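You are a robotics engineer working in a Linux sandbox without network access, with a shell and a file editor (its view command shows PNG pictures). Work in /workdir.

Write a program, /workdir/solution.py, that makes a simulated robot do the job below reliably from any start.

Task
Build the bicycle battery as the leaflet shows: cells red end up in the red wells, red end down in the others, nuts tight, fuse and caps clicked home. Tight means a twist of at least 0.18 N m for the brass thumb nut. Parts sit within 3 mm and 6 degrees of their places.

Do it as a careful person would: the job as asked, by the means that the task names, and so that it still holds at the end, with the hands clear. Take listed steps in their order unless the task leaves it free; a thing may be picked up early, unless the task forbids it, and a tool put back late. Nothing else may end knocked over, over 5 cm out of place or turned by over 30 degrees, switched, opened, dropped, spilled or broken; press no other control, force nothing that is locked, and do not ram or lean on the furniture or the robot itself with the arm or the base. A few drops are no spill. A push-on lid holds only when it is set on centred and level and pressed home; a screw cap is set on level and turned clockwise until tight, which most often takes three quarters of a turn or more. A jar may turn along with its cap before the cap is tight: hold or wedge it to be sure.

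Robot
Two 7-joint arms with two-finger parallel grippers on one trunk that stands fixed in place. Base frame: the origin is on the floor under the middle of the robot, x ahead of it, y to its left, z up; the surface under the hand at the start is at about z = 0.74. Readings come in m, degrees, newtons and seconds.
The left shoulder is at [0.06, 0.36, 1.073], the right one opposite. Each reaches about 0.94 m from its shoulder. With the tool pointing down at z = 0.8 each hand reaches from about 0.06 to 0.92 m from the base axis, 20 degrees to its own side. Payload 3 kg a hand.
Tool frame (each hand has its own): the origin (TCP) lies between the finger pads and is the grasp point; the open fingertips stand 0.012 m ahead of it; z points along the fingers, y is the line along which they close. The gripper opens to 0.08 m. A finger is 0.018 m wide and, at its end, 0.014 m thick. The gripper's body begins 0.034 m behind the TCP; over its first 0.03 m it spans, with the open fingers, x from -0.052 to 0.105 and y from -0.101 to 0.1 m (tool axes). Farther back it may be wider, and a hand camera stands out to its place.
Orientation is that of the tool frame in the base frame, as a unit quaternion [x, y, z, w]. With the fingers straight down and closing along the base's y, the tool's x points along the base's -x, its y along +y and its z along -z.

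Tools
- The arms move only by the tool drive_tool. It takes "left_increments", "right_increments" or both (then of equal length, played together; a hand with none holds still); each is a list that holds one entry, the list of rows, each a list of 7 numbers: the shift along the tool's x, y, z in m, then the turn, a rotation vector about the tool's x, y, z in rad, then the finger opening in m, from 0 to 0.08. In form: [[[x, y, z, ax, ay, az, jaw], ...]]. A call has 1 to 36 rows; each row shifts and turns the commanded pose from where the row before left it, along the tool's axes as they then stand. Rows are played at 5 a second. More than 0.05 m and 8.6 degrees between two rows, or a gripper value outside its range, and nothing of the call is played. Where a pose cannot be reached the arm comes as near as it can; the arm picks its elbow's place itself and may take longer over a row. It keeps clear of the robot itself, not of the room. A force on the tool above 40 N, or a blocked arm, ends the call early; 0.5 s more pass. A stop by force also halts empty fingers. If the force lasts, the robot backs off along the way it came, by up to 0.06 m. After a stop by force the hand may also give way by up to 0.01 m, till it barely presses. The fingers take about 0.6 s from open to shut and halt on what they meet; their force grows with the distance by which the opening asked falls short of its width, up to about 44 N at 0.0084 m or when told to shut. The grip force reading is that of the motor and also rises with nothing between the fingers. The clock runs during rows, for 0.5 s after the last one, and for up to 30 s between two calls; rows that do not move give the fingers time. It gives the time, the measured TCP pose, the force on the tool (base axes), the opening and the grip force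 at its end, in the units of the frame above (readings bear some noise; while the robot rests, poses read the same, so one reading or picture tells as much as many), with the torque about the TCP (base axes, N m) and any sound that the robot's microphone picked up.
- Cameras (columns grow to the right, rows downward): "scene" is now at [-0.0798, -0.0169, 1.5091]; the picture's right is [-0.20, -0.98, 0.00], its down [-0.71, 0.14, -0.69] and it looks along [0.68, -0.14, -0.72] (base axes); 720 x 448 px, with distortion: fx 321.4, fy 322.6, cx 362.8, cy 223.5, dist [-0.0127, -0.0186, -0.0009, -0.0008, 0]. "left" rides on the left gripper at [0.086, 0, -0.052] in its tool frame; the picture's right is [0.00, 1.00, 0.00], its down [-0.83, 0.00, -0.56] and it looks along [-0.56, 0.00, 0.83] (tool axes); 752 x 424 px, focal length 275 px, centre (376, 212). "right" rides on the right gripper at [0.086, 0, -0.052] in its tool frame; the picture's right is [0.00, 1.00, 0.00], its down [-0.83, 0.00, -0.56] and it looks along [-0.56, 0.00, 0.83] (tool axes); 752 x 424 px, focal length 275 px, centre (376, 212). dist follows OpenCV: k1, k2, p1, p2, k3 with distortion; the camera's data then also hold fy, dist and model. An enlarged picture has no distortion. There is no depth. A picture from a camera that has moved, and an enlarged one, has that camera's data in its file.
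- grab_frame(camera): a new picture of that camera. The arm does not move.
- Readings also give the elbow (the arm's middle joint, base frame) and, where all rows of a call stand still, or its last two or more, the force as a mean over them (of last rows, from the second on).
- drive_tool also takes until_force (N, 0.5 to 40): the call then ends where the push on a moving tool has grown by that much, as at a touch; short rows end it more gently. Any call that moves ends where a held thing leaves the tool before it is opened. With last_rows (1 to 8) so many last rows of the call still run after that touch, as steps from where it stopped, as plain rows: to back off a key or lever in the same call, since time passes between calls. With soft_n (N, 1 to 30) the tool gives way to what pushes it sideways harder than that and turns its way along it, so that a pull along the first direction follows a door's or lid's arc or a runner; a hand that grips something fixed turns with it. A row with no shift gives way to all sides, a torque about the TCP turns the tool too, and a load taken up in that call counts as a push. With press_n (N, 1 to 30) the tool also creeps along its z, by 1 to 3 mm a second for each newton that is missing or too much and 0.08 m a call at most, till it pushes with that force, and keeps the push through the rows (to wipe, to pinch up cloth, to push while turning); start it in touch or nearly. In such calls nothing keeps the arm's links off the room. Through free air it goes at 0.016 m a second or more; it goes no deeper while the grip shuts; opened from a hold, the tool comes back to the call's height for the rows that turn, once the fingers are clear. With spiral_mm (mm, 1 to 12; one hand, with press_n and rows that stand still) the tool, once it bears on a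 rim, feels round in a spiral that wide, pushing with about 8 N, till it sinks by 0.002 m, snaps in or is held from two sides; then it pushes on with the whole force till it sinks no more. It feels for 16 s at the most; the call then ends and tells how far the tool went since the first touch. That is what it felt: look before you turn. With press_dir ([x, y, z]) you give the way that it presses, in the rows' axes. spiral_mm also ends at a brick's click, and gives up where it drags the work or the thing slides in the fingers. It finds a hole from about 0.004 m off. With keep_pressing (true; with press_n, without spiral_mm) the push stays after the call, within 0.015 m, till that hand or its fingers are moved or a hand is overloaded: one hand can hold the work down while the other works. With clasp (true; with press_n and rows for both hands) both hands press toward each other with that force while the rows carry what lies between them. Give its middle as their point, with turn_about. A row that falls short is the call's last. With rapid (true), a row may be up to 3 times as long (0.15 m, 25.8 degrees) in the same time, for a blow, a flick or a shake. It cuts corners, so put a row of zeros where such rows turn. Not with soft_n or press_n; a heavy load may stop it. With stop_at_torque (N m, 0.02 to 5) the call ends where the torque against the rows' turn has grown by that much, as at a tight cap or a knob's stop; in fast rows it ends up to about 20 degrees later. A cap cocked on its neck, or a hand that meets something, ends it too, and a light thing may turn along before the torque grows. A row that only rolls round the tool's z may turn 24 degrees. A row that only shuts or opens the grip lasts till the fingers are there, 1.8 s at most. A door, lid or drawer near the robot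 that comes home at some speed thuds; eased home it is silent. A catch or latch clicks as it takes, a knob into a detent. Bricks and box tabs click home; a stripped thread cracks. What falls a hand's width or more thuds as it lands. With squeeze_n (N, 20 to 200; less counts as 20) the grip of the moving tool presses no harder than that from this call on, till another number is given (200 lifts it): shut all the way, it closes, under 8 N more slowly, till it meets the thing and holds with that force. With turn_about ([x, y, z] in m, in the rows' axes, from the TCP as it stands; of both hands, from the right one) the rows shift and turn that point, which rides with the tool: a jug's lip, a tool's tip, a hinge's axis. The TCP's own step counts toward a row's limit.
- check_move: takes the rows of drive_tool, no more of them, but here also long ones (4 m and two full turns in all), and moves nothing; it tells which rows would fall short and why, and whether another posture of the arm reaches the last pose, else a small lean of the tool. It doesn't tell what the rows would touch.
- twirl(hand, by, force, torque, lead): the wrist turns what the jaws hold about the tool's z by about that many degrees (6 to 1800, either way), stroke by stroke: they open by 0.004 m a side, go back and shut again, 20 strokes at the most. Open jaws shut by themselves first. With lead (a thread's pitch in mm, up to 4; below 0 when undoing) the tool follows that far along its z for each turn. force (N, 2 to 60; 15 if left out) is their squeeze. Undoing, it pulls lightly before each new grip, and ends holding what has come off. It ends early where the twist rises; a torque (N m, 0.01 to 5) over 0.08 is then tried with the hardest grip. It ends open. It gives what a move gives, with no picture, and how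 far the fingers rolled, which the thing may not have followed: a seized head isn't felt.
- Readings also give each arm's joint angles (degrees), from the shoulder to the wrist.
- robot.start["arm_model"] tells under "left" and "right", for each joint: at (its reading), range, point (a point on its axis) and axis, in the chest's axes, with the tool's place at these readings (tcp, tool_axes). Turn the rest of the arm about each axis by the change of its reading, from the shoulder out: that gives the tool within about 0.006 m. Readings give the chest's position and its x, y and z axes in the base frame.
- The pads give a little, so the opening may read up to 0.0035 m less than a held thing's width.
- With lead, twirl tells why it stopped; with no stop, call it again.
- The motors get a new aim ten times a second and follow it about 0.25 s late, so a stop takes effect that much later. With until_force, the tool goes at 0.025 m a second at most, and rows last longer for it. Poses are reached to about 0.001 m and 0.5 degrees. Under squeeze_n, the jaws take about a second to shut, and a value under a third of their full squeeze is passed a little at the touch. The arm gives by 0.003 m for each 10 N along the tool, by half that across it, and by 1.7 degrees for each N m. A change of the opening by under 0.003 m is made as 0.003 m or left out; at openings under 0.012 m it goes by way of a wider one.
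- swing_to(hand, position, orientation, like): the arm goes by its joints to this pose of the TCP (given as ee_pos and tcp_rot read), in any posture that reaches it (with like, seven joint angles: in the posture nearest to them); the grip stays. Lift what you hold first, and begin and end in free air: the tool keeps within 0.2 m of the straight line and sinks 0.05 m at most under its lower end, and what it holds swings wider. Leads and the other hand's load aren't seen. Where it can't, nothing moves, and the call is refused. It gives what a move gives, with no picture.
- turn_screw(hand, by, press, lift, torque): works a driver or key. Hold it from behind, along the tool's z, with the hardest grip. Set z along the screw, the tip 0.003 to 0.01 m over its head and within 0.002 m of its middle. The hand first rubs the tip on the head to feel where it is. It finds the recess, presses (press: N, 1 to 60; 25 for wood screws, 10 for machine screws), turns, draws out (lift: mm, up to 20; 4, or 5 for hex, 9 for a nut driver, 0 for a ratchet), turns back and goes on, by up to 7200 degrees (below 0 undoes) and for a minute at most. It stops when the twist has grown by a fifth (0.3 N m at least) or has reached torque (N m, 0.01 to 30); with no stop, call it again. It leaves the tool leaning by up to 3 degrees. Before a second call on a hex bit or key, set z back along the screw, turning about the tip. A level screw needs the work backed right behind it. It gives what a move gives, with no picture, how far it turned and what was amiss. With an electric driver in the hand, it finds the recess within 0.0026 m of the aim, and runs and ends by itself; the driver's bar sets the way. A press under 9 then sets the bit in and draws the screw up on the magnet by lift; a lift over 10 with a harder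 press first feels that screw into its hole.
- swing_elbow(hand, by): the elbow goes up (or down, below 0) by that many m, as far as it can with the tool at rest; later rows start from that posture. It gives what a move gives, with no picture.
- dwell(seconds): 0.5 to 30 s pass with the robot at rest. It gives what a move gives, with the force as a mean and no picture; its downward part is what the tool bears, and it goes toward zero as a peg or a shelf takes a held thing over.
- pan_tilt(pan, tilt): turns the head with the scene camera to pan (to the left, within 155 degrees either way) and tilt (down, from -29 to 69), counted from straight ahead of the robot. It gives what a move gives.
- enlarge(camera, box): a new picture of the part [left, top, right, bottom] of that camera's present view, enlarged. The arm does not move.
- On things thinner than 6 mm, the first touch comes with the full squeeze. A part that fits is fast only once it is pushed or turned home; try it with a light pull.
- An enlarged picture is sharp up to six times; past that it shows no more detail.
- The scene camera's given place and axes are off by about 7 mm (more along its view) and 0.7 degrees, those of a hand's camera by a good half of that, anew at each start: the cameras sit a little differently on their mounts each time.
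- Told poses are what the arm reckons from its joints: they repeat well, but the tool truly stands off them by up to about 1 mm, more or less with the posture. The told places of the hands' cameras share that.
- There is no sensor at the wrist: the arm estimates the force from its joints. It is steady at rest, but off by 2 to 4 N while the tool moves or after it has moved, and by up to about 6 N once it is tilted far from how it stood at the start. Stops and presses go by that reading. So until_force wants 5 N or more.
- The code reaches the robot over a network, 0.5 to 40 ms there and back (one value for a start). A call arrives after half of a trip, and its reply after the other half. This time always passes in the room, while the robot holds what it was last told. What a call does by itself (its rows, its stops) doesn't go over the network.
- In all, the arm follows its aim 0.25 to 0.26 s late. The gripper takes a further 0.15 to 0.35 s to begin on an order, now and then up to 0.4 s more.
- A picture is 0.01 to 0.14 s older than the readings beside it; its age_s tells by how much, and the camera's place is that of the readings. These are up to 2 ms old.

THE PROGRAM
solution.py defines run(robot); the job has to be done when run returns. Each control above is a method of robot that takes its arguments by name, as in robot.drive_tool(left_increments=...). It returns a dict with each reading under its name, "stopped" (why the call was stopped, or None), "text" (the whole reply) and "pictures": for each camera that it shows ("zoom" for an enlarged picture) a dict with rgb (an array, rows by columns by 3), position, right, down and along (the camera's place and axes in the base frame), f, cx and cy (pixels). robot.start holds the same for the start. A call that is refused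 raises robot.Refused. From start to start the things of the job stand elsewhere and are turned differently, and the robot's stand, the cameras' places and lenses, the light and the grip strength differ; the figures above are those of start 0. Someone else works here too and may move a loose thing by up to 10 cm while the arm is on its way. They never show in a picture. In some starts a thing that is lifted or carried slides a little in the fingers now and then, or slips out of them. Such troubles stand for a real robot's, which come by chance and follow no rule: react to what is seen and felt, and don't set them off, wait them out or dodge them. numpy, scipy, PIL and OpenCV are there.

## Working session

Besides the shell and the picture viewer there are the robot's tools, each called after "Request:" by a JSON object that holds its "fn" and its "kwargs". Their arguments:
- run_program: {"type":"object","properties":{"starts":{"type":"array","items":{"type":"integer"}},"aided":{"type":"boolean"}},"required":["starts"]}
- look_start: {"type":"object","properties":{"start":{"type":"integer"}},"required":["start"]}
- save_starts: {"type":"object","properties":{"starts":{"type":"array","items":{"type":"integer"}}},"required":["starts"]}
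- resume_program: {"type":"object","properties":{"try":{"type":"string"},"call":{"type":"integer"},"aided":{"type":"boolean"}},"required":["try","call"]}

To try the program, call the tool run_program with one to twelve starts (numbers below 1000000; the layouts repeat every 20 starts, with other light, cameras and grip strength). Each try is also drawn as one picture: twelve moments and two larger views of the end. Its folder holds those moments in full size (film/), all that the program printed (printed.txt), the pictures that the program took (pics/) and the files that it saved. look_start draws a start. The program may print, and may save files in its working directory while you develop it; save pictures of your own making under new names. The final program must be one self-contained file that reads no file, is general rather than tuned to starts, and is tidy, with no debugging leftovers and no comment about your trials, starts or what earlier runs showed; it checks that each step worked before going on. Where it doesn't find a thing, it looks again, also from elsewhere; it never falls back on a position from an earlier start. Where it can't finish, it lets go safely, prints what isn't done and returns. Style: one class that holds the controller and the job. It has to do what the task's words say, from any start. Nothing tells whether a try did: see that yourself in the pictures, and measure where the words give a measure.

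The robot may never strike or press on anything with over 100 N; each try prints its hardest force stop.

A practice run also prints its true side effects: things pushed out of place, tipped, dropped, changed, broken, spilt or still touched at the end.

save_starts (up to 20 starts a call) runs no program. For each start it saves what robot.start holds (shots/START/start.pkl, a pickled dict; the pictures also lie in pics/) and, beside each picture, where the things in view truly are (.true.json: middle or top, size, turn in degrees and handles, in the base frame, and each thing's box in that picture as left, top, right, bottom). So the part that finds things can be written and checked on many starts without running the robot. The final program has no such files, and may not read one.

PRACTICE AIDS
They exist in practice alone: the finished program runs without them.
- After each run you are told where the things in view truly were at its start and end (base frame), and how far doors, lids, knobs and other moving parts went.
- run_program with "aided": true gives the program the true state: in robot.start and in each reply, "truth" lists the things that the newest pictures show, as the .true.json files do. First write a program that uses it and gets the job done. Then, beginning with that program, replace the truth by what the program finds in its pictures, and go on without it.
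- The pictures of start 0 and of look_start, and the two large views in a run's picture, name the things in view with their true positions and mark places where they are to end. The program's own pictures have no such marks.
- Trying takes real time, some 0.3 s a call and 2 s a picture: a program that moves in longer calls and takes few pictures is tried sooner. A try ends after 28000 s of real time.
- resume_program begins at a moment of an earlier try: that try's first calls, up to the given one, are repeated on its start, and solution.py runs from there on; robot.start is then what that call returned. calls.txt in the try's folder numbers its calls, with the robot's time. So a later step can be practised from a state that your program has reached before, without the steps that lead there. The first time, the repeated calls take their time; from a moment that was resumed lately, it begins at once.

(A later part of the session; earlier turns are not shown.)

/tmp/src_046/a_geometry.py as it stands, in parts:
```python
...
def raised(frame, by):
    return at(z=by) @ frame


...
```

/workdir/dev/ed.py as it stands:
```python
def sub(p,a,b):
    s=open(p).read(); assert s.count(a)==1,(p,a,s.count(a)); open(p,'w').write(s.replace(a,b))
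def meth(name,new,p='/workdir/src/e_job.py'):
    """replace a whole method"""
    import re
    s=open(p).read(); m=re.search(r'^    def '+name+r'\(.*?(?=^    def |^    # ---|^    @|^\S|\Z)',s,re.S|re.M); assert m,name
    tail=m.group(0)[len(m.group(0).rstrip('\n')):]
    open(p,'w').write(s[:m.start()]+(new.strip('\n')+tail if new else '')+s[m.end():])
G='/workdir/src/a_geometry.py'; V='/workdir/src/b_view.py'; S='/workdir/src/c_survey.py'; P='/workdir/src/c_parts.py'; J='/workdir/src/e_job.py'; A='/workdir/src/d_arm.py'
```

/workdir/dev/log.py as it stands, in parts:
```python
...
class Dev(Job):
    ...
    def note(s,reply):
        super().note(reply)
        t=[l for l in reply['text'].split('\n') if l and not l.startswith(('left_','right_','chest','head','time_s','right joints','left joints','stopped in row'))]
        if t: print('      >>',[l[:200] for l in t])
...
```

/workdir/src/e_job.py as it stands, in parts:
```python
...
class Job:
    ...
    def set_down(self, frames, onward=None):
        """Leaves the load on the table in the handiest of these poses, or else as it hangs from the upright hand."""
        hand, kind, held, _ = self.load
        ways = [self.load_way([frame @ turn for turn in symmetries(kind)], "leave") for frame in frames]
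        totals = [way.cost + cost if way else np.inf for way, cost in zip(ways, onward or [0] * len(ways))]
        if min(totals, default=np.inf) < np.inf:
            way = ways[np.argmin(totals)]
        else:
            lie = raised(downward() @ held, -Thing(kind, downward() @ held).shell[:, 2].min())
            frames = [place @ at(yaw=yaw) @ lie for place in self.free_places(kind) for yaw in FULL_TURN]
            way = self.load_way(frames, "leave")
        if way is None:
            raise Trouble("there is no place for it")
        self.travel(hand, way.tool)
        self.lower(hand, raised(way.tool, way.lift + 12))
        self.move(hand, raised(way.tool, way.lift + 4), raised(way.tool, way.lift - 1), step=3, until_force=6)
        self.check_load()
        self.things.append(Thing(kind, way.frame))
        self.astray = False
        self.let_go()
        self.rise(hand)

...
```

```bash
cd /workdir; ls runs | tail -3; cut -c1-170 runs/050_start135/log.txt | head -50
```

```text
047_start135
048_start135
050_start135
      fit#0 find_on_seat v0 s=0.49 n=89 d=[0.48 0.31 2.6 ] r=[0.12 0.14 0.14]
      fit#1 find_on_seat v0 s=0.49 n=89 d=[ 0.43  0.22 -0.57] r=[0.09 0.14 0.15]
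      fit#2 find_on_seat v0 s=0.23 n=120 d=[ 1.54 -0.94  2.03] r=[-0.6  -0.31  1.07]
      fit#3 find_on_seat v0 s=1.00 n=101 d=[ 1.5   0.01 -0.34] r=[11.9  12.37 -1.03]
      fit#4 find_on_seat v0 s=1.00 n=102 d=[-0.27  0.82 -0.33] r=[ 11.88 -11.25   1.15]
      fit#5 find_on_seat v0 s=0.22 n=109 d=[-0.33  0.25  0.1 ] r=[ 3.51 -0.4   0.65]
      fit#6 locate_battery v1 s=0.90 n=400 d=[-0.25 -0.35 -0.01] r=[0.01 0.01 0.04]
      fit#7 locate_battery v1 s=0.88 n=208 d=[-0.13 -0.22 -0.01] r=[-0.   -0.   -0.01]
      play c414 lower right ok=True {'until_force': 10} z=853.9 err=[-0.2   0.15 -0.1 ] rot=[-0.02 -0.11  0.05] F=[1.2, -1.2, 0.3] T=[0.06, 0.08, -0.06] jaw=40.0/0N None
      play c415 straighten right ok=True {'squeeze_n': 40} z=854.0 err=[0.  0.1 0.1] rot=[-0. -0.  0.] F=[1.3, -1.0, 0.5] T=[0.05, 0.09, -0.07] jaw=4.5/28N None
      >> ['heard: snap']
      play c416 straighten right ok=False {'until_force': 24} z=849.8 err=[ 1.1   1.05 12.4 ] rot=[-0.31  0.19  0.05] F=[-5.1, -4.2, 21.1] T=[0.17, -0.08, 0.17] jaw=4.5/2
      play c418 rise right ok=False {} z=885.7 err=[ -1.2  -1.4 -12.5] rot=[ 0. -0. -0.] F=[-0.1, -1.7, -1.5] T=[0.07, -0.08, -0.1] jaw=40.3/0N None
      fit#8 locate_battery v2 s=0.86 n=785 d=[0.86 0.9  0.09] r=[-0.02 -0.04 -0.04]
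      fit#9 locate_battery v2 s=0.87 n=311 d=[ 0.16  0.1  -0.05] r=[-0.   -0.01 -0.04]
      play c422 lower right ok=True {'until_force': 10} z=854.1 err=[-0.76 -0.67  0.1 ] rot=[-0.04 -0.16 -0.07] F=[-0.6, -1.0, -0.1] T=[0.13, -0.22, -0.02] jaw=40.3/0N No
      play c423 straighten right ok=True {'squeeze_n': 40} z=854.2 err=[0.  0.1 0.1] rot=[-0.  0. -0.] F=[-0.7, -1.0, -0.2] T=[0.14, -0.22, -0.04] jaw=17.9/28N None
      play c424 straighten right ok=False {'until_force': 24} z=852.8 err=[ 0.04 -0.57 15.4 ] rot=[ 0.31 -0.48 -0.07] F=[0.7, -0.5, 1.3] T=[0.1, -0.22, -0.03] jaw=17.9/28
      fit#10 locate_battery v3 s=0.82 n=791 d=[-0.43 -0.25 -0.55] r=[-0.08  0.03 -0.14]
      fit#11 locate_battery v3 s=0.85 n=310 d=[-0.46 -0.11  0.32] r=[-0.01 -0.    0.02]
      play c429 press right ok=False {'until_force': 24} z=858.8 err=[ 0.5  1.2 22.4] rot=[ 0.34 -0.33 -0.15] F=[0.8, -0.4, 3.1] T=[0.04, -0.1, -0.14] jaw=0.0/22N stopped
      fit#12 find_on_seat v4 s=0.80 n=85 d=[ 0.12 -0.17 -0.17] r=[-0.45  0.01  0.04]
      fit#13 find_on_seat v4 s=0.46 n=89 d=[ 0.12 -0.16 -0.17] r=[-0.   -0.03  0.  ]
[675s c431] DONE fuse 15 base [673.86  43.31] 154.9
[675s c431] END real 74s cpu 3s
```

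Request:
{"fn": "resume_program", "kwargs": {"try": "046_start143", "call": 345}}

```text
start 143: the program ran to its end; ended at 1029 s after 291 calls; force stops 1, the hardest at 40 N; side effects: none; picture: runs/051_start143/film.png
truly, at the start (base frame, m): battery base middle [0.684, 0.066, 0.801], turned -107.0 degrees; lithium cell middle [0.554, 0.273, 0.78], turned -107.0 degrees; lithium cell middle [0.595, 0.405, 0.78], turned -107.0 degrees; lithium cell middle [0.616, 0.302, 0.78], turned -107.0 degrees; lithium cell middle [0.582, 0.361, 0.78], turned -107.0 degrees; lithium cell middle [0.602, 0.259, 0.78], turned -107.0 degrees; lithium cell middle [0.643, 0.39, 0.78], turned -107.0 degrees; lithium cell middle [0.568, 0.317, 0.78], turned -107.0 degrees; lithium cell middle [0.589, 0.215, 0.78], turned -107.0 degrees; lithium cell middle [0.629, 0.346, 0.78], turned -107.0 degrees; lithium cell middle [0.541, 0.229, 0.78], turned -107.0 degrees; cell holder middle [0.494, 0.04, 0.761], turned -18.0 degrees; contact board middle [0.511, -0.2, 0.765], turned -90.0 degrees; battery cover middle [0.663, -0.176, 0.797], turned 101.0 degrees; spacer tube middle [0.414, 0.131, 0.758], turned 0.0 degrees; spacer tube middle [0.494, 0.489, 0.758], turned 111.0 degrees
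truly, at the end (base frame, m): battery base middle [0.684, 0.063, 0.801], turned -107.0 degrees; battery cover middle [0.685, 0.062, 0.805], turned 73.0 degrees; brass thumb nut middle [0.663, -0.008, 0.861], turned 122.0 degrees; brass thumb nut middle [0.706, 0.133, 0.861], turned -97.0 degrees; socket cap middle [0.679, 0.042, 0.862], turned 69.0 degrees; socket cap middle [0.691, 0.082, 0.862], turned 42.0 degrees
The battery is built.
```

```bash
cd /workdir; grep -nE "^[a-z ]+: |SET DOWN|GRASP|DONE|plug_in|aim_at|heard|hardest|press " runs/051_start143/log.txt | cut -c1-190 | head -50
```

```text
7:[546s c354] GRASP fuse left at [ 343.82 -174.51  741.91] tilt 90 slant 0 grip [ 0.   0.  12.8] q [ 44.  42.  17. 112. -24.  30. 106.]
10:[550s c357] SET DOWN fuse
13:      >> ['stops so far: 1, the hardest at 40 N']
15:      >> ['stops so far: 1, the hardest at 40 N']
16:      >> ['stops so far: 1, the hardest at 40 N']
17:      >> ['stops so far: 1, the hardest at 40 N']
19:      >> ['stops so far: 1, the hardest at 40 N']
20:      >> ['stops so far: 1, the hardest at 40 N']
23:      >> ['stops so far: 1, the hardest at 40 N']
27:      >> ['stops so far: 1, the hardest at 40 N']
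29:[588s c370] GRASP fuse right at [382.69  40.45 743.08] tilt 90 slant 45 grip [ 0.    0.   17.89] q [ 29.  46.  36. 116. -74.  75. -20.]
30:      >> ['stops so far: 1, the hardest at 40 N']
33:      >> ['stops so far: 1, the hardest at 40 N']
35:      >> ['stops so far: 1, the hardest at 40 N']
36:      >> ['stops so far: 1, the hardest at 40 N']
38:      >> ['stops so far: 1, the hardest at 40 N']
42:      >> ['stops so far: 1, the hardest at 40 N']
46:      >> ['stops so far: 1, the hardest at 40 N']
47:      fit#15 aim_at_slot v9 s=0.99 n=112 d=[ 0.92 -0.32  0.14] r=[ 0.1  -0.19  0.01]
48:      fit#16 aim_at_slot v9 s=1.00 n=112 d=[-0.99  0.22  0.06] r=[ 0.1  -0.18  0.01]
49:      fit#17 aim_at_slot v9 s=0.99 n=112 d=[ 2.83 -0.85  0.21] r=[ 0.1  -0.19  0.01]
50:      fit#18 aim_at_slot v9 s=1.00 n=112 d=[-2.9   0.75 -0.01] r=[ 0.1  -0.18  0.01]
51:      fit#19 aim_at_slot v9 s=1.00 n=112 d=[ 4.74 -1.39  0.28] r=[ 0.1  -0.19  0.01]
52:      fit#20 aim_at_slot v9 s=1.00 n=154 d=[ 0.15 -0.01  0.11] r=[ 0. -0.  0.]
53:      >> ['stops so far: 1, the hardest at 40 N']
54:      >> ['stops so far: 1, the hardest at 40 N']
55:      >> ['stops so far: 1, the hardest at 40 N']
56:      >> ['stops so far: 1, the hardest at 40 N']
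57:      >> ['stops so far: 1, the hardest at 40 N']
58:      play c387 plug_in right ok=False {'until_force': 24} z=849.9 err=[ 0.53  0.51 20.62] rot=[-0.5   0.03  0.12] F=[1.0, 2.4, 1.9] T=[-0.44, 0.41, -0.17] jaw=17.8/43N stopped in row 18 
60:      >> ['stops so far: 1, the hardest at 40 N']
61:      fit#22 aim_at_slot v11 s=0.60 n=112 d=[ 0.74 -0.19  0.15] r=[0.02 0.11 0.03]
62:      fit#23 aim_at_slot v11 s=0.60 n=112 d=[-1.16  0.34  0.09] r=[0.02 0.12 0.03]
63:      fit#24 aim_at_slot v11 s=0.60 n=112 d=[ 2.63 -0.71  0.22] r=[0.02 0.11 0.03]
64:      fit#25 aim_at_slot v11 s=0.60 n=112 d=[-3.06  0.86  0.03] r=[0.02 0.13 0.03]
65:      fit#26 aim_at_slot v11 s=0.60 n=112 d=[ 4.53 -1.24  0.28] r=[0.02 0.1  0.03]
66:      fit#27 aim_at_slot v11 s=0.15 n=156 d=[0.09 0.59 0.04] r=[ 0. -0. -0.]
67:      >> ['stops so far: 1, the hardest at 40 N']
68:      >> ['stops so far: 1, the hardest at 40 N']
69:      >> ['stops so far: 1, the hardest at 40 N']
70:      >> ['stops so far: 1, the hardest at 40 N']
71:      >> ['heard: snap', 'stops so far: 1, the hardest at 40 N']
72:      play c395 plug_in right ok=False {'until_force': 27} z=845.5 err=[ 0.13 -0.49 16.22] rot=[ 0.06 -0.4   0.42] F=[-0.1, 3.5, 2.8] T=[-0.44, 0.16, -0.09] jaw=17.8/43N stopped in row 25
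73:      >> ['stops so far: 1, the hardest at 40 N']
74:      >> ['stops so far: 1, the hardest at 40 N']
77:[631s c398] DONE fuse 15 base [684.49  65.03] -106.9
78:      >> ['stops so far: 1, the hardest at 40 N']
79:      >> ['stops so far: 1, the hardest at 40 N']
81:      >> ['stops so far: 1, the hardest at 40 N']
84:      >> ['stops so far: 1, the hardest at 40 N']
```

```bash
cd /workdir; sed -n 1,28p runs/051_start143/log.txt | grep -v "stops so far" | cut -c1-290; sed -n 57,60p runs/051_start143/log.txt | cut -c1-330; sed -i "s/'stopped in row'))\]/'stopped in row','stops so far'))]/" dev/log.py; grep -c "stops so far" dev/log.py
```

```text
      fit#0 inspect v0 s=0.88 n=109 d=[-0.07  1.75  0.36] r=[ 0.01 -0.54  0.01]
      fit#1 look_closely v0 s=0.89 n=109 d=[0.   0.   0.06] r=[ 0.27 -0.    0.11]
      play c352 lower left ok=True {'until_force': 10} z=778.1 err=[-0.08 -0.39  0.1 ] rot=[ 0.13 -0.07  0.12] F=[1.4, 0.0, 1.7] T=[0.24, 0.16, 0.07] jaw=31.1/0N None
      fit#2 inspect v1 s=0.89 n=264 d=[ 0.37  0.35 -1.04] r=[ 0.   -0.24 -0.  ]
      fit#3 look_closely v1 s=0.90 n=155 d=[-0.13  0.06  0.06] r=[-0.15  0.06  0.01]
      play c354 lower left ok=True {'until_force': 7} z=752.5 err=[ 0.38  0.51 -0.5 ] rot=[ 0.13 -0.07 -0.23] F=[0.7, 0.6, 1.7] T=[-0.03, 0.09, -0.14] jaw=31.1/0N None
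[546s c354] GRASP fuse left at [ 343.82 -174.51  741.91] tilt 90 slant 0 grip [ 0.   0.  12.8] q [ 44.  42.  17. 112. -24.  30. 106.]
      play c355 grasp left ok=True {'squeeze_n': 40} z=752.5 err=[0. 0. 0.] rot=[ 0.  0. -0.] F=[1.2, 0.2, 0.5] T=[-0.06, 0.08, -0.15] jaw=17.8/43N None
      fit#4 grasp v2 s=0.84 n=91 d=[ 0.35  0.47 -0.08] r=[-0.15  0.2   0.02]
[550s c357] SET DOWN fuse
      play c359 lower left ok=True {'until_force': 10} z=765.5 err=[ 0.41 -0.36  0.27] rot=[-0.1  -0.03  0.16] F=[1.6, 0.8, -0.4] T=[-0.09, 0.28, 0.04] jaw=17.8/43N None
      play c360 set_down left ok=True {'until_force': 6} z=752.6 err=[ 0.51 -0.06  0.37] rot=[-0.1  -0.03  0.06] F=[3.0, 0.4, 2.0] T=[0.01, 0.33, 0.1] jaw=17.8/43N None
      play c361 let_go left ok=False {} z=752.6 err=[-0.3  0.3  0. ] rot=[0. 0. 0.] F=[1.8, 0.9, 1.5] T=[-0.08, 0.22, 0.04] jaw=29.7/0N stopped in row 1 (left hand): the force on the tool passed its limit at 40 N (the readings
[571s c364]    swing left [9.0, 2.0, 35.6, 146.4, -2.3, 31.7, 1.5] -> [44.1, -5.1, 0.8, 145.0, 0.0, 39.8, -0.2]
      fit#5 inspect v3 s=0.87 n=142 d=[ 1.07 -0.24  0.85] r=[0.   0.09 0.  ]
      fit#6 look_closely v3 s=0.88 n=142 d=[ 0.01 -0.01  0.19] r=[ 0.06 -0.01  0.03]
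      play c368 lower right ok=True {'until_force': 10} z=781.3 err=[ 0.81 -0.18  1.45] rot=[0.28 0.2  0.1 ] F=[1.0, 0.4, 0.1] T=[-0.4, 0.26, 0.05] jaw=31.1/0N None
      fit#7 inspect v4 s=0.79 n=355 d=[-0.41  0.67 -0.37] r=[ 0.01  0.02 -0.  ]
      fit#8 look_closely v4 s=0.99 n=212 d=[-0.02  0.09 -0.3 ] r=[ 0.22 -0.07 -0.03]
      play c370 lower right ok=True {'until_force': 7} z=754.9 err=[0.01 0.34 0.05] rot=[-0.01 -0.05 -0.09] F=[1.5, 2.8, 0.7] T=[-0.36, 0.07, -0.08] jaw=31.1/1N None
      >> ['stops so far: 1, the hardest at 40 N']
      play c387 plug_in right ok=False {'until_force': 24} z=849.9 err=[ 0.53  0.51 20.62] rot=[-0.5   0.03  0.12] F=[1.0, 2.4, 1.9] T=[-0.44, 0.41, -0.17] jaw=17.8/43N stopped in row 18 (right hand): the force on the tool changed by as much as was asked; the
      fit#21 measure_load v10 s=0.89 n=105 d=[ 0.05 -0.04 -0.09] r=[ 0.   -0.06 -0.02]
      >> ['stops so far: 1, the hardest at 40 N']
1
```

```bash
cd /workdir; grep -l "passed its limit" runs/04*/log.txt; grep -h -B2 "passed its limit" runs/04[0-6]*/log.txt | sed -E 's/rot=\[[^]]*\]//; s/T=\[[^]]*\]//' | cut -c1-200 | head -40
```

```text
runs/042_start132/log.txt
      fit#226 locate_battery v165 s=0.77 n=306 d=[ 0.09 -0.26 -0.13] r=[0.   0.01 0.02]
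      >> ['heard: snap', 'stops so far: 1, the hardest at 40 N']
      play c417 press right ok=False {'until_force': 24} z=859.3 err=[ 0.89 -1.22 22.9 ]  F=[0.1, 0.5, 0.3]  jaw=0.0/0N stopped in row 26 (right hand): the force on the tool passed its limit at 40 N (
```

```bash
cd /workdir; python3 - <<'E'
exec(open('/workdir/dev/ed.py').read())
sub(J,"raised(way.tool, way.lift + 4), raised(way.tool, way.lift - 1), step=3","raised(way.tool, way.lift + 4), raised(way.tool, way.lift), step=3")
E
./mk dev/log.py; awk 'length>120' src/*.py
```

```text
(no output)
```

Request:
{"fn": "run_program", "kwargs": {"starts": [147,148,149,150,151,152,153,154,155,158,163,165]}}

```text
start 147: the program ran to its end; ended at 1031 s after 623 calls; force stops 0; side effects: none; picture: runs/052_start147/film.png
truly, at the start (base frame, m): battery base middle [0.536, -0.008, 0.801], turned -173.0 degrees; lithium cell middle [0.462, 0.162, 0.78], turned -90.0 degrees; lithium cell middle [0.461, 0.3, 0.78], turned -90.0 degrees; lithium cell middle [0.512, 0.209, 0.78], turned -90.0 degrees; lithium cell middle [0.461, 0.254, 0.78], turned -90.0 degrees; lithium cell middle [0.512, 0.163, 0.78], turned -90.0 degrees; lithium cell middle [0.511, 0.301, 0.78], turned -90.0 degrees; lithium cell middle [0.462, 0.208, 0.78], turned -90.0 degrees; lithium cell middle [0.512, 0.117, 0.78], turned -90.0 degrees; lithium cell middle [0.511, 0.255, 0.78], turned -90.0 degrees; lithium cell middle [0.462, 0.116, 0.78], turned -90.0 degrees; cell holder middle [0.346, -0.287, 0.763], turned 63.0 degrees; contact board middle [0.44, -0.416, 0.754], turned 66.0 degrees; battery cover middle [0.565, -0.208, 0.797], turned -89.0 degrees; spacer tube middle [0.349, 0.183, 0.758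], turned -26.0 degrees; spacer tube middle [0.632, 0.276, 0.758], turned 62.0 degrees
truly, at the end (base frame, m): battery base middle [0.534, -0.011, 0.801], turned -178.0 degrees; lithium cell middle [0.533, 0.001, 0.783], turned -86.0 degrees; lithium cell middle [0.508, 0.001, 0.783], turned -102.0 degrees; lithium cell middle [0.583, 0.002, 0.783], turned -70.0 degrees; lithium cell middle [0.558, 0.002, 0.783], turned -101.0 degrees; lithium cell middle [0.483, 0.0, 0.783], turned -45.0 degrees; cell holder middle [0.533, -0.011, 0.812], turned -179.0 degrees; contact board middle [0.534, -0.011, 0.826], turned 1.0 degrees; battery cover middle [0.534, -0.011, 0.805], turned 2.0 degrees; spacer tube middle [0.46, -0.013, 0.788], turned 2.0 degrees; blade fuse middle [0.534, -0.011, 0.837], turned 1.0 degrees; brass thumb nut middle [0.608, -0.009, 0.861], turned -79.0 degrees; brass thumb nut middle [0.46, -0.013, 0.861], turned 59.0 degrees; socket cap middle [0.513, -0.012, 0.862], turned 24.0 degrees; socket cap middle [0.555, -0.01, 0.862], turned 48.0 degrees
The battery is built.

start 148: the program ran to its end; ended at 1041 s after 633 calls; force stops 0; side effects: none; picture: runs/052_start148/film.png
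truly, at the start (base frame, m): battery base middle [0.739, 0.034, 0.801], turned -84.0 degrees; lithium cell middle [0.633, 0.21, 0.78], turned -82.0 degrees; lithium cell middle [0.614, 0.347, 0.78], turned -82.0 degrees; lithium cell middle [0.677, 0.263, 0.78], turned -82.0 degrees; lithium cell middle [0.621, 0.301, 0.78], turned -82.0 degrees; lithium cell middle [0.683, 0.217, 0.78], turned -82.0 degrees; lithium cell middle [0.664, 0.354, 0.78], turned -82.0 degrees; lithium cell middle [0.627, 0.256, 0.78], turned -82.0 degrees; lithium cell middle [0.689, 0.172, 0.78], turned -82.0 degrees; lithium cell middle [0.67, 0.308, 0.78], turned -82.0 degrees; lithium cell middle [0.64, 0.165, 0.78], turned -82.0 degrees; cell holder middle [0.529, -0.25, 0.763], turned -90.0 degrees; contact board middle [0.591, 0.003, 0.758], turned -148.0 degrees; battery cover middle [0.84, -0.32, 0.797], turned -4.0 degrees; spacer tube middle [0.613, 0.454, 0.758], turned 97.0 degrees; spacer tube middle [0.445, -0.029, 0.758], turned 87.0 degrees
truly, at the end (base frame, m): battery base middle [0.74, 0.033, 0.801], turned -85.0 degrees; battery cover middle [0.741, 0.033, 0.805], turned 95.0 degrees; brass thumb nut middle [0.733, 0.107, 0.861], turned -117.0 degrees; brass thumb nut middle [0.747, -0.04, 0.861], turned -58.0 degrees; socket cap middle [0.743, 0.012, 0.862], turned 145.0 degrees; socket cap middle [0.739, 0.054, 0.862], turned -44.0 degrees
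The battery is built.

start 149: the program ran to its end; ended at 1160 s after 713 calls; force stops 1, the hardest at 40 N; side effects: none; picture: runs/052_start149/film.png
truly, at the start (base frame, m): battery base middle [0.634, -0.063, 0.801], turned 87.0 degrees; lithium cell middle [0.522, 0.281, 0.78], turned -100.0 degrees; lithium cell middle [0.546, 0.417, 0.78], turned -100.0 degrees; lithium cell middle [0.579, 0.318, 0.78], turned -100.0 degrees; lithium cell middle [0.538, 0.372, 0.78], turned -100.0 degrees; lithium cell middle [0.571, 0.273, 0.78], turned -100.0 degrees; lithium cell middle [0.595, 0.409, 0.78], turned -100.0 degrees; lithium cell middle [0.53, 0.327, 0.78], turned -100.0 degrees; lithium cell middle [0.563, 0.227, 0.78], turned -100.0 degrees; lithium cell middle [0.587, 0.363, 0.78], turned -100.0 degrees; lithium cell middle [0.514, 0.236, 0.78], turned -100.0 degrees; cell holder middle [0.42, 0.023, 0.758], turned 89.0 degrees; contact board middle [0.549, -0.319, 0.758], turned 84.0 degrees; battery cover middle [0.738, -0.253, 0.797], turned -8.0 degrees; spacer tube middle [0.54, 0.028, 0.758], turned -81.0 degrees; spacer tube middle [0.538, 0.113, 0.758], turned -135.0 degrees
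truly, at the end (base frame, m): battery base middle [0.637, -0.061, 0.801], turned 87.0 degrees; cell holder middle [0.637, -0.061, 0.812], turned 87.0 degrees; contact board middle [0.637, -0.061, 0.826], turned 87.0 degrees; battery cover middle [0.637, -0.061, 0.805], turned 87.0 degrees; blade fuse middle [0.637, -0.06, 0.837], turned 87.0 degrees; brass thumb nut middle [0.633, -0.135, 0.861], turned 81.0 degrees; brass thumb nut middle [0.641, 0.013, 0.861], turned 12.0 degrees; socket cap middle [0.638, -0.04, 0.862], turned 111.0 degrees; socket cap middle [0.636, -0.082, 0.862], turned 168.0 degrees
The battery is built.

start 150: the program ran to its end; ended at 1109 s after 691 calls; force stops 0; side effects: none; picture: runs/052_start150/film.png
truly, at the start (base frame, m): battery base middle [0.56, -0.004, 0.801], turned 100.0 degrees; lithium cell middle [0.504, 0.228, 0.78], turned -95.0 degrees; lithium cell middle [0.517, 0.365, 0.78], turned -95.0 degrees; lithium cell middle [0.558, 0.269, 0.78], turned -95.0 degrees; lithium cell middle [0.513, 0.319, 0.78], turned -95.0 degrees; lithium cell middle [0.554, 0.223, 0.78], turned -95.0 degrees; lithium cell middle [0.567, 0.36, 0.78], turned -95.0 degrees; lithium cell middle [0.508, 0.273, 0.78], turned -95.0 degrees; lithium cell middle [0.55, 0.177, 0.78], turned -95.0 degrees; lithium cell middle [0.563, 0.314, 0.78], turned -95.0 degrees; lithium cell middle [0.5, 0.182, 0.78], turned -95.0 degrees; cell holder middle [0.465, -0.367, 0.762], turned -112.0 degrees; contact board middle [0.666, -0.001, 0.748], turned -96.0 degrees; battery cover middle [0.759, -0.254, 0.797], turned -105.0 degrees; spacer tube middle [0.436, 0.379, 0.758], turned 128.0 degrees; spacer tube middle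 [0.368, 0.304, 0.758], turned -18.0 degrees
truly, at the end (base frame, m): battery base middle [0.565, -0.013, 0.801], turned 92.0 degrees; cell holder middle [0.565, -0.013, 0.812], turned -88.0 degrees; contact board middle [0.565, -0.013, 0.826], turned 92.0 degrees; battery cover middle [0.565, -0.013, 0.805], turned -88.0 degrees; blade fuse middle [0.565, -0.013, 0.837], turned -89.0 degrees; brass thumb nut middle [0.563, 0.061, 0.861], turned -117.0 degrees; brass thumb nut middle [0.567, -0.087, 0.861], turned 7.0 degrees; socket cap middle [0.566, -0.034, 0.862], turned 169.0 degrees; socket cap middle [0.565, 0.007, 0.862], turned 172.0 degrees
The battery is built.

start 151: the program ran to its end; ended at 1135 s after 687 calls; force stops 0; side effects: none; picture: runs/052_start151/film.png
truly, at the start (base frame, m): battery base middle [0.734, -0.115, 0.801], turned 96.0 degrees; lithium cell middle [0.646, 0.196, 0.78], turned -81.0 degrees; lithium cell middle [0.624, 0.332, 0.78], turned -81.0 degrees; lithium cell middle [0.688, 0.25, 0.78], turned -81.0 degrees; lithium cell middle [0.631, 0.287, 0.78], turned -81.0 degrees; lithium cell middle [0.695, 0.204, 0.78], turned -81.0 degrees; lithium cell middle [0.673, 0.34, 0.78], turned -81.0 degrees; lithium cell middle [0.639, 0.242, 0.78], turned -81.0 degrees; lithium cell middle [0.703, 0.159, 0.78], turned -81.0 degrees; lithium cell middle [0.681, 0.295, 0.78], turned -81.0 degrees; lithium cell middle [0.653, 0.151, 0.78], turned -81.0 degrees; cell holder middle [0.485, -0.338, 0.759], turned -131.0 degrees; contact board middle [0.537, -0.19, 0.758], turned 180.0 degrees; battery cover middle [0.794, -0.365, 0.797], turned 36.0 degrees; spacer tube middle [0.697, 0.094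, 0.758], turned 15.0 degrees; spacer tube middle [0.491, 0.272, 0.758], turned 139.0 degrees
truly, at the end (base frame, m): battery base middle [0.743, -0.118, 0.801], turned 91.0 degrees; lithium cell middle [0.73, -0.093, 0.783], turned -6.0 degrees; lithium cell middle [0.731, -0.143, 0.783], turned -64.0 degrees; cell holder middle [0.743, -0.118, 0.812], turned -89.0 degrees; contact board middle [0.743, -0.118, 0.826], turned -89.0 degrees; battery cover middle [0.743, -0.118, 0.805], turned 91.0 degrees; spacer tube middle [0.742, -0.044, 0.788], turned 87.0 degrees; blade fuse middle [0.743, -0.118, 0.837], turned -89.0 degrees; brass thumb nut middle [0.744, -0.192, 0.861], turned -108.0 degrees; brass thumb nut middle [0.741, -0.044, 0.861], turned -48.0 degrees; socket cap middle [0.742, -0.097, 0.862], turned 3.0 degrees; socket cap middle [0.743, -0.139, 0.862], turned -61.0 degrees
The battery is built.

start 152: the program ran to its end; ended at 1141 s after 722 calls; force stops 0; side effects: none; picture: runs/052_start152/film.png
truly, at the start (base frame, m): battery base middle [0.586, -0.131, 0.801], turned 49.0 degrees; lithium cell middle [0.611, 0.129, 0.78], turned -112.0 degrees; lithium cell middle [0.662, 0.258, 0.78], turned -112.0 degrees; lithium cell middle [0.674, 0.154, 0.78], turned -112.0 degrees; lithium cell middle [0.645, 0.215, 0.78], turned -112.0 degrees; lithium cell middle [0.657, 0.111, 0.78], turned -112.0 degrees; lithium cell middle [0.708, 0.239, 0.78], turned -112.0 degrees; lithium cell middle [0.628, 0.172, 0.78], turned -112.0 degrees; lithium cell middle [0.64, 0.068, 0.78], turned -112.0 degrees; lithium cell middle [0.691, 0.196, 0.78], turned -112.0 degrees; lithium cell middle [0.594, 0.087,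 0.78], turned -112.0 degrees; cell holder middle [0.402, -0.378, 0.746], turned 96.0 degrees; contact board middle [0.561, -0.35, 0.765], turned -90.0 degrees; battery cover middle [0.653, -0.425, 0.797], turned -86.0 degrees; spacer tube middle [0.476, -0.06, 0.758], turned 99.0 degrees; spacer tube middle [0.433, 0.144, 0.758], turned -49.0 degrees
truly, at the end (base frame, m): battery base middle [0.584, -0.131, 0.801], turned 46.0 degrees; lithium cell middle [0.557, -0.14, 0.783], turned -156.0 degrees; lithium cell middle [0.609, -0.086, 0.783], turned -141.0 degrees; lithium cell middle [0.54, -0.159, 0.783], turned 172.0 degrees; lithium cell middle [0.592, -0.104, 0.783], turned -6.0 degrees; lithium cell middle [0.575, -0.123, 0.783], turned -126.0 degrees; cell holder middle [0.584, -0.131, 0.812], turned 46.0 degrees; contact board middle [0.584, -0.13, 0.826], turned -134.0 degrees; battery cover middle [0.584, -0.131, 0.805], turned 46.0 degrees; blade fuse middle [0.584, -0.13, 0.838], turned -134.0 degrees; brass thumb nut middle [0.636, -0.078, 0.861], turned -19.0 degrees; brass thumb nut middle [0.532, -0.184, 0.861], turned -105.0 degrees; socket cap middle [0.599, -0.116, 0.862], turned 3.0 degrees; socket cap middle [0.57, -0.146, 0.862], turned 119.0 degrees
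The battery is built.

start 153: the program ran to its end; ended at 1007 s after 620 calls; force stops 0; side effects: none; picture: runs/052_start153/film.png
truly, at the start (base frame, m): 
truly, at the end (base frame, m): battery base middle [0.61, -0.008, 0.801], turned 20.0 degrees; lithium cell middle [0.63, 0.012, 0.783], turned -51.0 degrees; lithium cell middle [0.559, -0.013, 0.783], turned -26.0 degrees; lithium cell middle [0.653, 0.021, 0.783], turned -40.0 degrees; lithium cell middle [0.583, -0.005, 0.783], turned -11.0 degrees; lithium cell middle [0.606, 0.004, 0.783], turned -100.0 degrees; cell holder middle [0.61, -0.008, 0.812], turned -160.0 degrees; contact board middle [0.61, -0.008, 0.826], turned -160.0 degrees; battery cover middle [0.61, -0.007, 0.805], turned 20.0 degrees; blade fuse middle [0.61, -0.007, 0.837], turned -160.0 degrees; brass thumb nut middle [0.68, 0.017, 0.861], turned -11.0 degrees; brass thumb nut middle [0.541, -0.033, 0.861], turned -80.0 degrees; socket cap middle [0.63, 0.0, 0.862], turned 29.0 degrees; socket cap middle [0.591, -0.015, 0.862], turned 77.0 degrees
The battery is built.

start 154: the program ran to its end; ended at 828 s after 471 calls; force stops 0; side effects: bp cap1 on the floor; picture: runs/052_start154/film.png
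truly, at the start (base frame, m): battery base middle [0.436, -0.086, 0.801], turned 178.0 degrees; lithium cell middle [0.544, 0.107, 0.78], turned -120.0 degrees; lithium cell middle [0.612, 0.227, 0.78], turned -120.0 degrees; lithium cell middle [0.61, 0.122, 0.78], turned -120.0 degrees; lithium cell middle [0.589, 0.187, 0.78], turned -120.0 degrees; lithium cell middle [0.587, 0.082, 0.78], turned -120.0 degrees; lithium cell middle [0.656, 0.202, 0.78], turned -120.0 degrees; lithium cell middle [0.567, 0.147, 0.78], turned -120.0 degrees; lithium cell middle [0.564, 0.042, 0.78], turned -120.0 degrees; lithium cell middle [0.633, 0.162, 0.78], turned -120.0 degrees; lithium cell middle [0.521, 0.067, 0.78], turned -120.0 degrees; cell holder middle [0.343, -0.358, 0.759], turned -99.0 degrees; contact board middle [0.511, -0.35, 0.765], turned -90.0 degrees; battery cover middle [0.647, -0.419, 0.797], turned -60.0 degrees; spacer tube middle [0.663, -0.038, 0.758], turned -64.0 degrees; spacer tube middle [0.346, 0.033, 0.758], turned -126.0 degrees
truly, at the end (base frame, m): battery base middle [0.435, -0.086, 0.801], turned 178.0 degrees; lithium cell middle [0.486, -0.075, 0.783], turned 178.0 degrees; lithium cell middle [0.385, -0.097, 0.783], turned 167.0 degrees; lithium cell middle [0.436, -0.073, 0.783], turned 165.0 degrees; lithium cell middle [0.485, -0.101, 0.783], turned -107.0 degrees; lithium cell middle [0.386, -0.072, 0.783], turned -151.0 degrees; lithium cell middle [0.461, -0.075, 0.783], turned -149.0 degrees; lithium cell middle [0.46, -0.1, 0.783], turned -137.0 degrees; lithium cell middle [0.435, -0.099, 0.783], turned -137.0 degrees; lithium cell middle [0.41, -0.098, 0.783], turned -160.0 degrees; lithium cell middle [0.411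, -0.073, 0.783], turned -118.0 degrees; cell holder middle [-0.054, -0.199, 0.052], turned 151.0 degrees; contact board middle [0.511, -0.35, 0.765], turned -90.0 degrees; battery cover middle [0.647, -0.419, 0.797], turned -60.0 degrees; spacer tube middle [0.361, -0.083, 0.788], turned -175.0 degrees; spacer tube middle [0.509, -0.09, 0.788], turned -128.0 degrees
Not done: 1 x holder, 1 x board, 1 x fuse, 1 x cover, 2 x nut, 2 x cap

start 155: the program ran to its end; ended at 958 s after 598 calls; force stops 0; side effects: none; picture: runs/052_start155/film.png
truly, at the start (base frame, m): 
truly, at the end (base frame, m): battery base middle [0.675, 0.038, 0.801], turned 152.0 degrees; cell holder middle [0.676, 0.038, 0.812], turned 152.0 degrees; contact board middle [0.676, 0.038, 0.826], turned -28.0 degrees; battery cover middle [0.676, 0.038, 0.805], turned 152.0 degrees; blade fuse middle [0.676, 0.038, 0.837], turned -26.0 degrees; brass thumb nut middle [0.741, 0.004, 0.861], turned -100.0 degrees; brass thumb nut middle [0.61, 0.073, 0.861], turned 13.0 degrees; socket cap middle [0.694, 0.028, 0.862], turned -141.0 degrees; socket cap middle [0.657, 0.048, 0.862], turned -59.0 degrees
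The battery is built.

start 158: the program ran to its end; ended at 1221 s after 740 calls; force stops 0; side effects: none; picture: runs/052_start158/film.png
truly, at the start (base frame, m): battery base middle [0.698, -0.156, 0.801], turned -160.0 degrees; lithium cell middle [0.714, 0.066, 0.78], turned -82.0 degrees; lithium cell middle [0.695, 0.202, 0.78], turned -82.0 degrees; lithium cell middle [0.757, 0.118, 0.78], turned -82.0 degrees; lithium cell middle [0.701, 0.157, 0.78], turned -82.0 degrees; lithium cell middle [0.764, 0.073, 0.78], turned -82.0 degrees; lithium cell middle [0.744, 0.21, 0.78], turned -82.0 degrees; lithium cell middle [0.708, 0.111, 0.78], turned -82.0 degrees; lithium cell middle [0.77, 0.027, 0.78], turned -82.0 degrees; lithium cell middle [0.751, 0.164, 0.78], turned -82.0 degrees; lithium cell middle [0.721, 0.02, 0.78], turned -82.0 degrees; cell holder middle [0.475, -0.361, 0.759], turned 81.0 degrees; contact board middle [0.59, -0.366, 0.765], turned -82.0 degrees; battery cover middle [0.751, -0.353, 0.797], turned 107.0 degrees; spacer tube middle [0.54, 0.253, 0.758], turned -162.0 degrees; spacer tube middle [0.581, 0.032, 0.758], turned -29.0 degrees
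truly, at the end (base frame, m): battery base middle [0.695, -0.154, 0.801], turned -162.0 degrees; lithium cell middle [0.739, -0.127, 0.783], turned -83.0 degrees; lithium cell middle [0.644, -0.158, 0.783], turned -125.0 degrees; lithium cell middle [0.667, -0.15, 0.783], turned -169.0 degrees; lithium cell middle [0.691, -0.142, 0.783], turned -34.0 degrees; lithium cell middle [0.715, -0.135, 0.783], turned -93.0 degrees; cell holder middle [0.696, -0.154, 0.812], turned 19.0 degrees; contact board middle [0.695, -0.154, 0.826], turned 19.0 degrees; battery cover middle [0.696, -0.154, 0.805], turned -162.0 degrees; blade fuse middle [0.695, -0.154, 0.837], turned -161.0 degrees; brass thumb nut middle [0.625, -0.177, 0.861], turned -58.0 degrees; brass thumb nut middle [0.766, -0.131, 0.861], turned 31.0 degrees; socket cap middle [0.716, -0.147, 0.862], turned -127.0 degrees; socket cap middle [0.676, -0.16, 0.862], turned 170.0 degrees
The battery is built.

start 163: the program ran to its end; ended at 1042 s after 623 calls; force stops 0; side effects: none; picture: runs/052_start163/film.png
truly, at the start (base frame, m): battery base middle [0.684, 0.066, 0.801], turned -107.0 degrees; lithium cell middle [0.554, 0.273, 0.78], turned -107.0 degrees; lithium cell middle [0.595, 0.405, 0.78], turned -107.0 degrees; lithium cell middle [0.616, 0.302, 0.78], turned -107.0 degrees; lithium cell middle [0.582, 0.361, 0.78], turned -107.0 degrees; lithium cell middle [0.602, 0.259, 0.78], turned -107.0 degrees; lithium cell middle [0.643, 0.39, 0.78], turned -107.0 degrees; lithium cell middle [0.568, 0.317, 0.78], turned -107.0 degrees; lithium cell middle [0.589, 0.215, 0.78], turned -107.0 degrees; lithium cell middle [0.629, 0.346, 0.78], turned -107.0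 degrees; lithium cell middle [0.541, 0.229, 0.78], turned -107.0 degrees; cell holder middle [0.494, 0.04, 0.761], turned -18.0 degrees; contact board middle [0.511, -0.2, 0.765], turned -90.0 degrees; battery cover middle [0.663, -0.176, 0.797], turned 101.0 degrees; spacer tube middle [0.414, 0.131, 0.758], turned 0.0 degrees; spacer tube middle [0.494, 0.489, 0.758], turned 111.0 degrees
truly, at the end (base frame, m): battery base middle [0.685, 0.063, 0.801], turned -108.0 degrees; battery cover middle [0.685, 0.063, 0.805], turned 72.0 degrees; brass thumb nut middle [0.662, -0.007, 0.861], turned 108.0 degrees; brass thumb nut middle [0.708, 0.133, 0.861], turned -93.0 degrees; socket cap middle [0.691, 0.083, 0.862], turned -9.0 degrees; socket cap middle [0.678, 0.043, 0.862], turned -20.0 degrees
The battery is built.

start 165: the program ran to its end; ended at 1043 s after 652 calls; force stops 0; side effects: none; picture: runs/052_start165/film.png
truly, at the start (base frame, m): 
truly, at the end (base frame, m): battery base middle [0.668, -0.103, 0.801], turned -173.0 degrees; lithium cell middle [0.617, -0.096, 0.783], turned -12.0 degrees; lithium cell middle [0.667, -0.09, 0.783], turned -43.0 degrees; lithium cell middle [0.642, -0.093, 0.783], turned -102.0 degrees; lithium cell middle [0.691, -0.087, 0.783], turned -101.0 degrees; lithium cell middle [0.716, -0.084, 0.783], turned -72.0 degrees; cell holder middle [0.668, -0.103, 0.812], turned -173.0 degrees; contact board middle [0.667, -0.103, 0.826], turned 7.0 degrees; battery cover middle [0.668, -0.103, 0.805], turned -173.0 degrees; blade fuse middle [0.668, -0.103, 0.837], turned 7.0 degrees; brass thumb nut middle [0.594, -0.111, 0.861], turned -7.0 degrees; brass thumb nut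 middle [0.741, -0.094, 0.861], turned -136.0 degrees; socket cap middle [0.689, -0.101, 0.862], turned -54.0 degrees; socket cap middle [0.647, -0.106, 0.862], turned 144.0 degrees
The battery is built.
```

```bash
cd /workdir; awk '/DONE spacer 12/{f=1} f' runs/052_start154/log.txt | sed -E 's/rot=\[[^]]*\]//; s/T=\[[^]]*\]//' | cut -c1-210 | head -40; for r in runs/052_*; do echo "$r: $(grep -E "^[a-z ]+: |NUDGE|STRAYS|REFUSED|limit" $r/log.txt | cut -c1-70 | sort | uniq -c | tr '\n' ';')"; done
```

```text
[493s c323] DONE spacer 12 base [435.63 -86.44] 177.7
      fit#184 inspect v129 s=0.86 n=360 d=[ 1.98 -1.19 -3.13] r=[-0.64  1.39 -0.7 ]
      fit#185 look_closely v129 s=0.86 n=360 d=[ 0.  0. -0.] r=[-0. -0. -0.]
      fit#186 inspect v130 s=0.80 n=331 d=[-0.66 -0.21 -0.11] r=[-0.29  0.79  0.43]
      fit#187 inspect v130 s=0.80 n=331 d=[-4.45  0.4   1.48] r=[-20.27   0.84   0.28]
      fit#188 inspect v130 s=0.74 n=331 d=[ 2.27 -0.66 -2.93] r=[19.48  0.77  0.61]
      fit#189 inspect v130 s=0.80 n=331 d=[-1.04 -2.05 -0.22] r=[-0.33 -8.2   0.41]
      fit#190 look_closely v130 s=0.80 n=331 d=[ 0. -0. -0.] r=[ 0.   -0.01 -0.  ]
      play c330 lower right ok=True {'until_force': 10} z=788.1 err=[-0.27  0.72  0.63]  F=[-1.4, -0.4, 0.6]  jaw=62.8/0N None
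      fit#191 inspect v131 s=0.76 n=683 d=[ 0.14 -1.08 -1.06] r=[ 0.34 -0.16 -0.29]
      fit#192 inspect v131 s=0.51 n=684 d=[-2.72  0.61  1.4 ] r=[-10.24   0.43  -0.25]
      fit#193 inspect v131 s=0.38 n=681 d=[ 0.26 -0.44 -1.58] r=[ 3.97 -0.7  -0.84]
      fit#194 inspect v131 s=0.38 n=756 d=[-0.39 -0.02 -0.59] r=[ 1.09 -0.69  0.05]
      fit#195 inspect v131 s=0.40 n=659 d=[-0.02  1.07  0.04] r=[-0.56  3.14 -0.05]
      fit#196 look_closely v131 s=0.91 n=352 d=[ 0.07 -0.08  0.05] r=[-0.12 -0.04 -0.01]
      play c332 lower right ok=True {'until_force': 7} z=762.9 err=[ 0.01 -0.22  0.69]  F=[-1.0, 0.5, 1.1]  jaw=62.8/0N None
[526s c332] GRASP holder right at [ 343.45 -358.85  758.79] tilt 33 slant 17 grip [0.   0.   5.31] q [ 123.  -19. -137.  167.   -6.   11.   93.]
      play c333 grasp right ok=True {'squeeze_n': 30} z=762.9 err=[-0.1  0.   0. ]  F=[-1.3, 0.7, 1.1]  jaw=51.6/30N None
      fit#197 grasp v132 s=0.96 n=303 d=[ 0.2  -0.45  0.02] r=[-0.03 -0.14  0.01]
      play c335 rise right ok=False {} z=826.0 err=[ -0.4    0.9  -82.56]  F=[-0.5, 0.9, -1.6]  jaw=27.6/0N stopped in row 5 (right hand): the held thing left the tool; the commanded pose is now the
holder: it slipped out of the fingers
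      >> ['heard: thud, thud, thud']
[534s c338]    swing right [32.2, -30.3, -46.3, 170.1, -12.1, 43.4, 102.0] -> [-4.8, -31.9, -2.1, 167.5, 14.9, 55.5, 83.9]
[547s c350]    swing right [-0.3, -42.3, -22.1, 122.5, -14.9, 97.5, 11.3] -> [-35.2, -37.8, -0.8, 123.1, -0.6, 94.7, -5.6]
[549s c358] identify 13s missing {'cap': 1} base (array([436.25, -87.86]), 177.9)
      lea75(797,-97) boa99(509,-349) cov77(645,-418) hol44(421,-333) fus100(540,-192) cap92(459,3) nut91(364,99) nut88(427,70)
      fit#198 locate_battery v147 s=0.84 n=613 d=[-0.33  1.18  0.27] r=[ 0.   -0.08 -0.29]
      fit#199 locate_battery v147 s=0.88 n=191 d=[-0.11  0.09 -0.04] r=[-0.   -0.04  0.05]
      fit#200 find_on_seat v148 s=0.44 n=325 d=[ 0.23 -0.31 -2.89] r=[-0.07  0.1   0.  ]
      fit#201 find_on_seat v148 s=0.23 n=324 d=[ 0.67 -0.49 -0.07] r=[ 0.04 -0.3  -0.03]
[569s c363]    swing right [-1.2, 3.9, 36.6, 143.9, -4.3, 33.3, 41.3] -> [31.4, -3.3, 4.4, 142.6, 0.5, 40.8, 37.8]
      fit#202 inspect v149 s=0.32 n=286 d=[-0.18  4.49 -9.38] r=[-3.69 -7.23  0.86]
      fit#203 inspect v149 s=0.41 n=338 d=[  3.58   3.31 -15.91] r=[-16.21  -0.46  -0.02]
      fit#204 inspect v149 s=0.44 n=338 d=[ -2.43   4.85 -15.17] r=[ 9.4  -0.33 -0.23]
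      fit#205 inspect v149 s=0.37 n=299 d=[  0.8    6.57 -16.88] r=[-4.8  -8.83 -0.54]
      fit#206 inspect v149 s=0.33 n=331 d=[-1.41  1.57 -5.87] r=[2.72 0.73 1.26]
      fit#207 inspect v149 s=0.37 n=354 d=[-2.63  1.08 -4.67] r=[-15.67   5.3    1.1 ]
      fit#208 inspect v149 s=0.44 n=338 d=[ -2.43   5.57 -15.95] r=[-16.09  -0.57  -0.01]
      fit#209 inspect v149 s=0.36 n=363 d=[-5.61 -2.57  2.93] r=[0.5  3.74 1.62]
      fit#210 inspect v149 s=0.35 n=318 d=[-3.38  0.54 -2.09] r=[-3.84 -3.02  0.2 ]
runs/052_start147:       1    REFUSED swing_to it found no way there; nothing moved;
runs/052_start148: 
runs/052_start149:       1       play c429 grasp right ok=False {'squeeze_n': 40} z=842.1 err=[-0;      1 cover: it had to be stood up;      1 cover: it slipped out of the fingers;      1 red cell: it slipped out of the fingers;
runs/052_start150:       1 blue cell: it slipped out of the fingers;
runs/052_start151: 
runs/052_start152:       1 [558s c357] NUDGE fuse [ 452.59 -211.59  742.91];      1 fuse: it had to be pushed into the open;
runs/052_start153: 
runs/052_start154:       1 [585s c368] NUDGE holder [ 418.86 -335.61  751.48];      1 [630s c390] NUDGE holder [ 418.62 -337.16  750.93];      1 [817s c470] NUDGE holder [ 429.21 -359.12  720.81];      1 blue cell: it slipped out of the fingers;      1 holder: it slipped out of the fingers;      3 holder: no hand can take it;
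runs/052_start155: 
runs/052_start158: 
runs/052_start163: 
runs/052_start165: 
```

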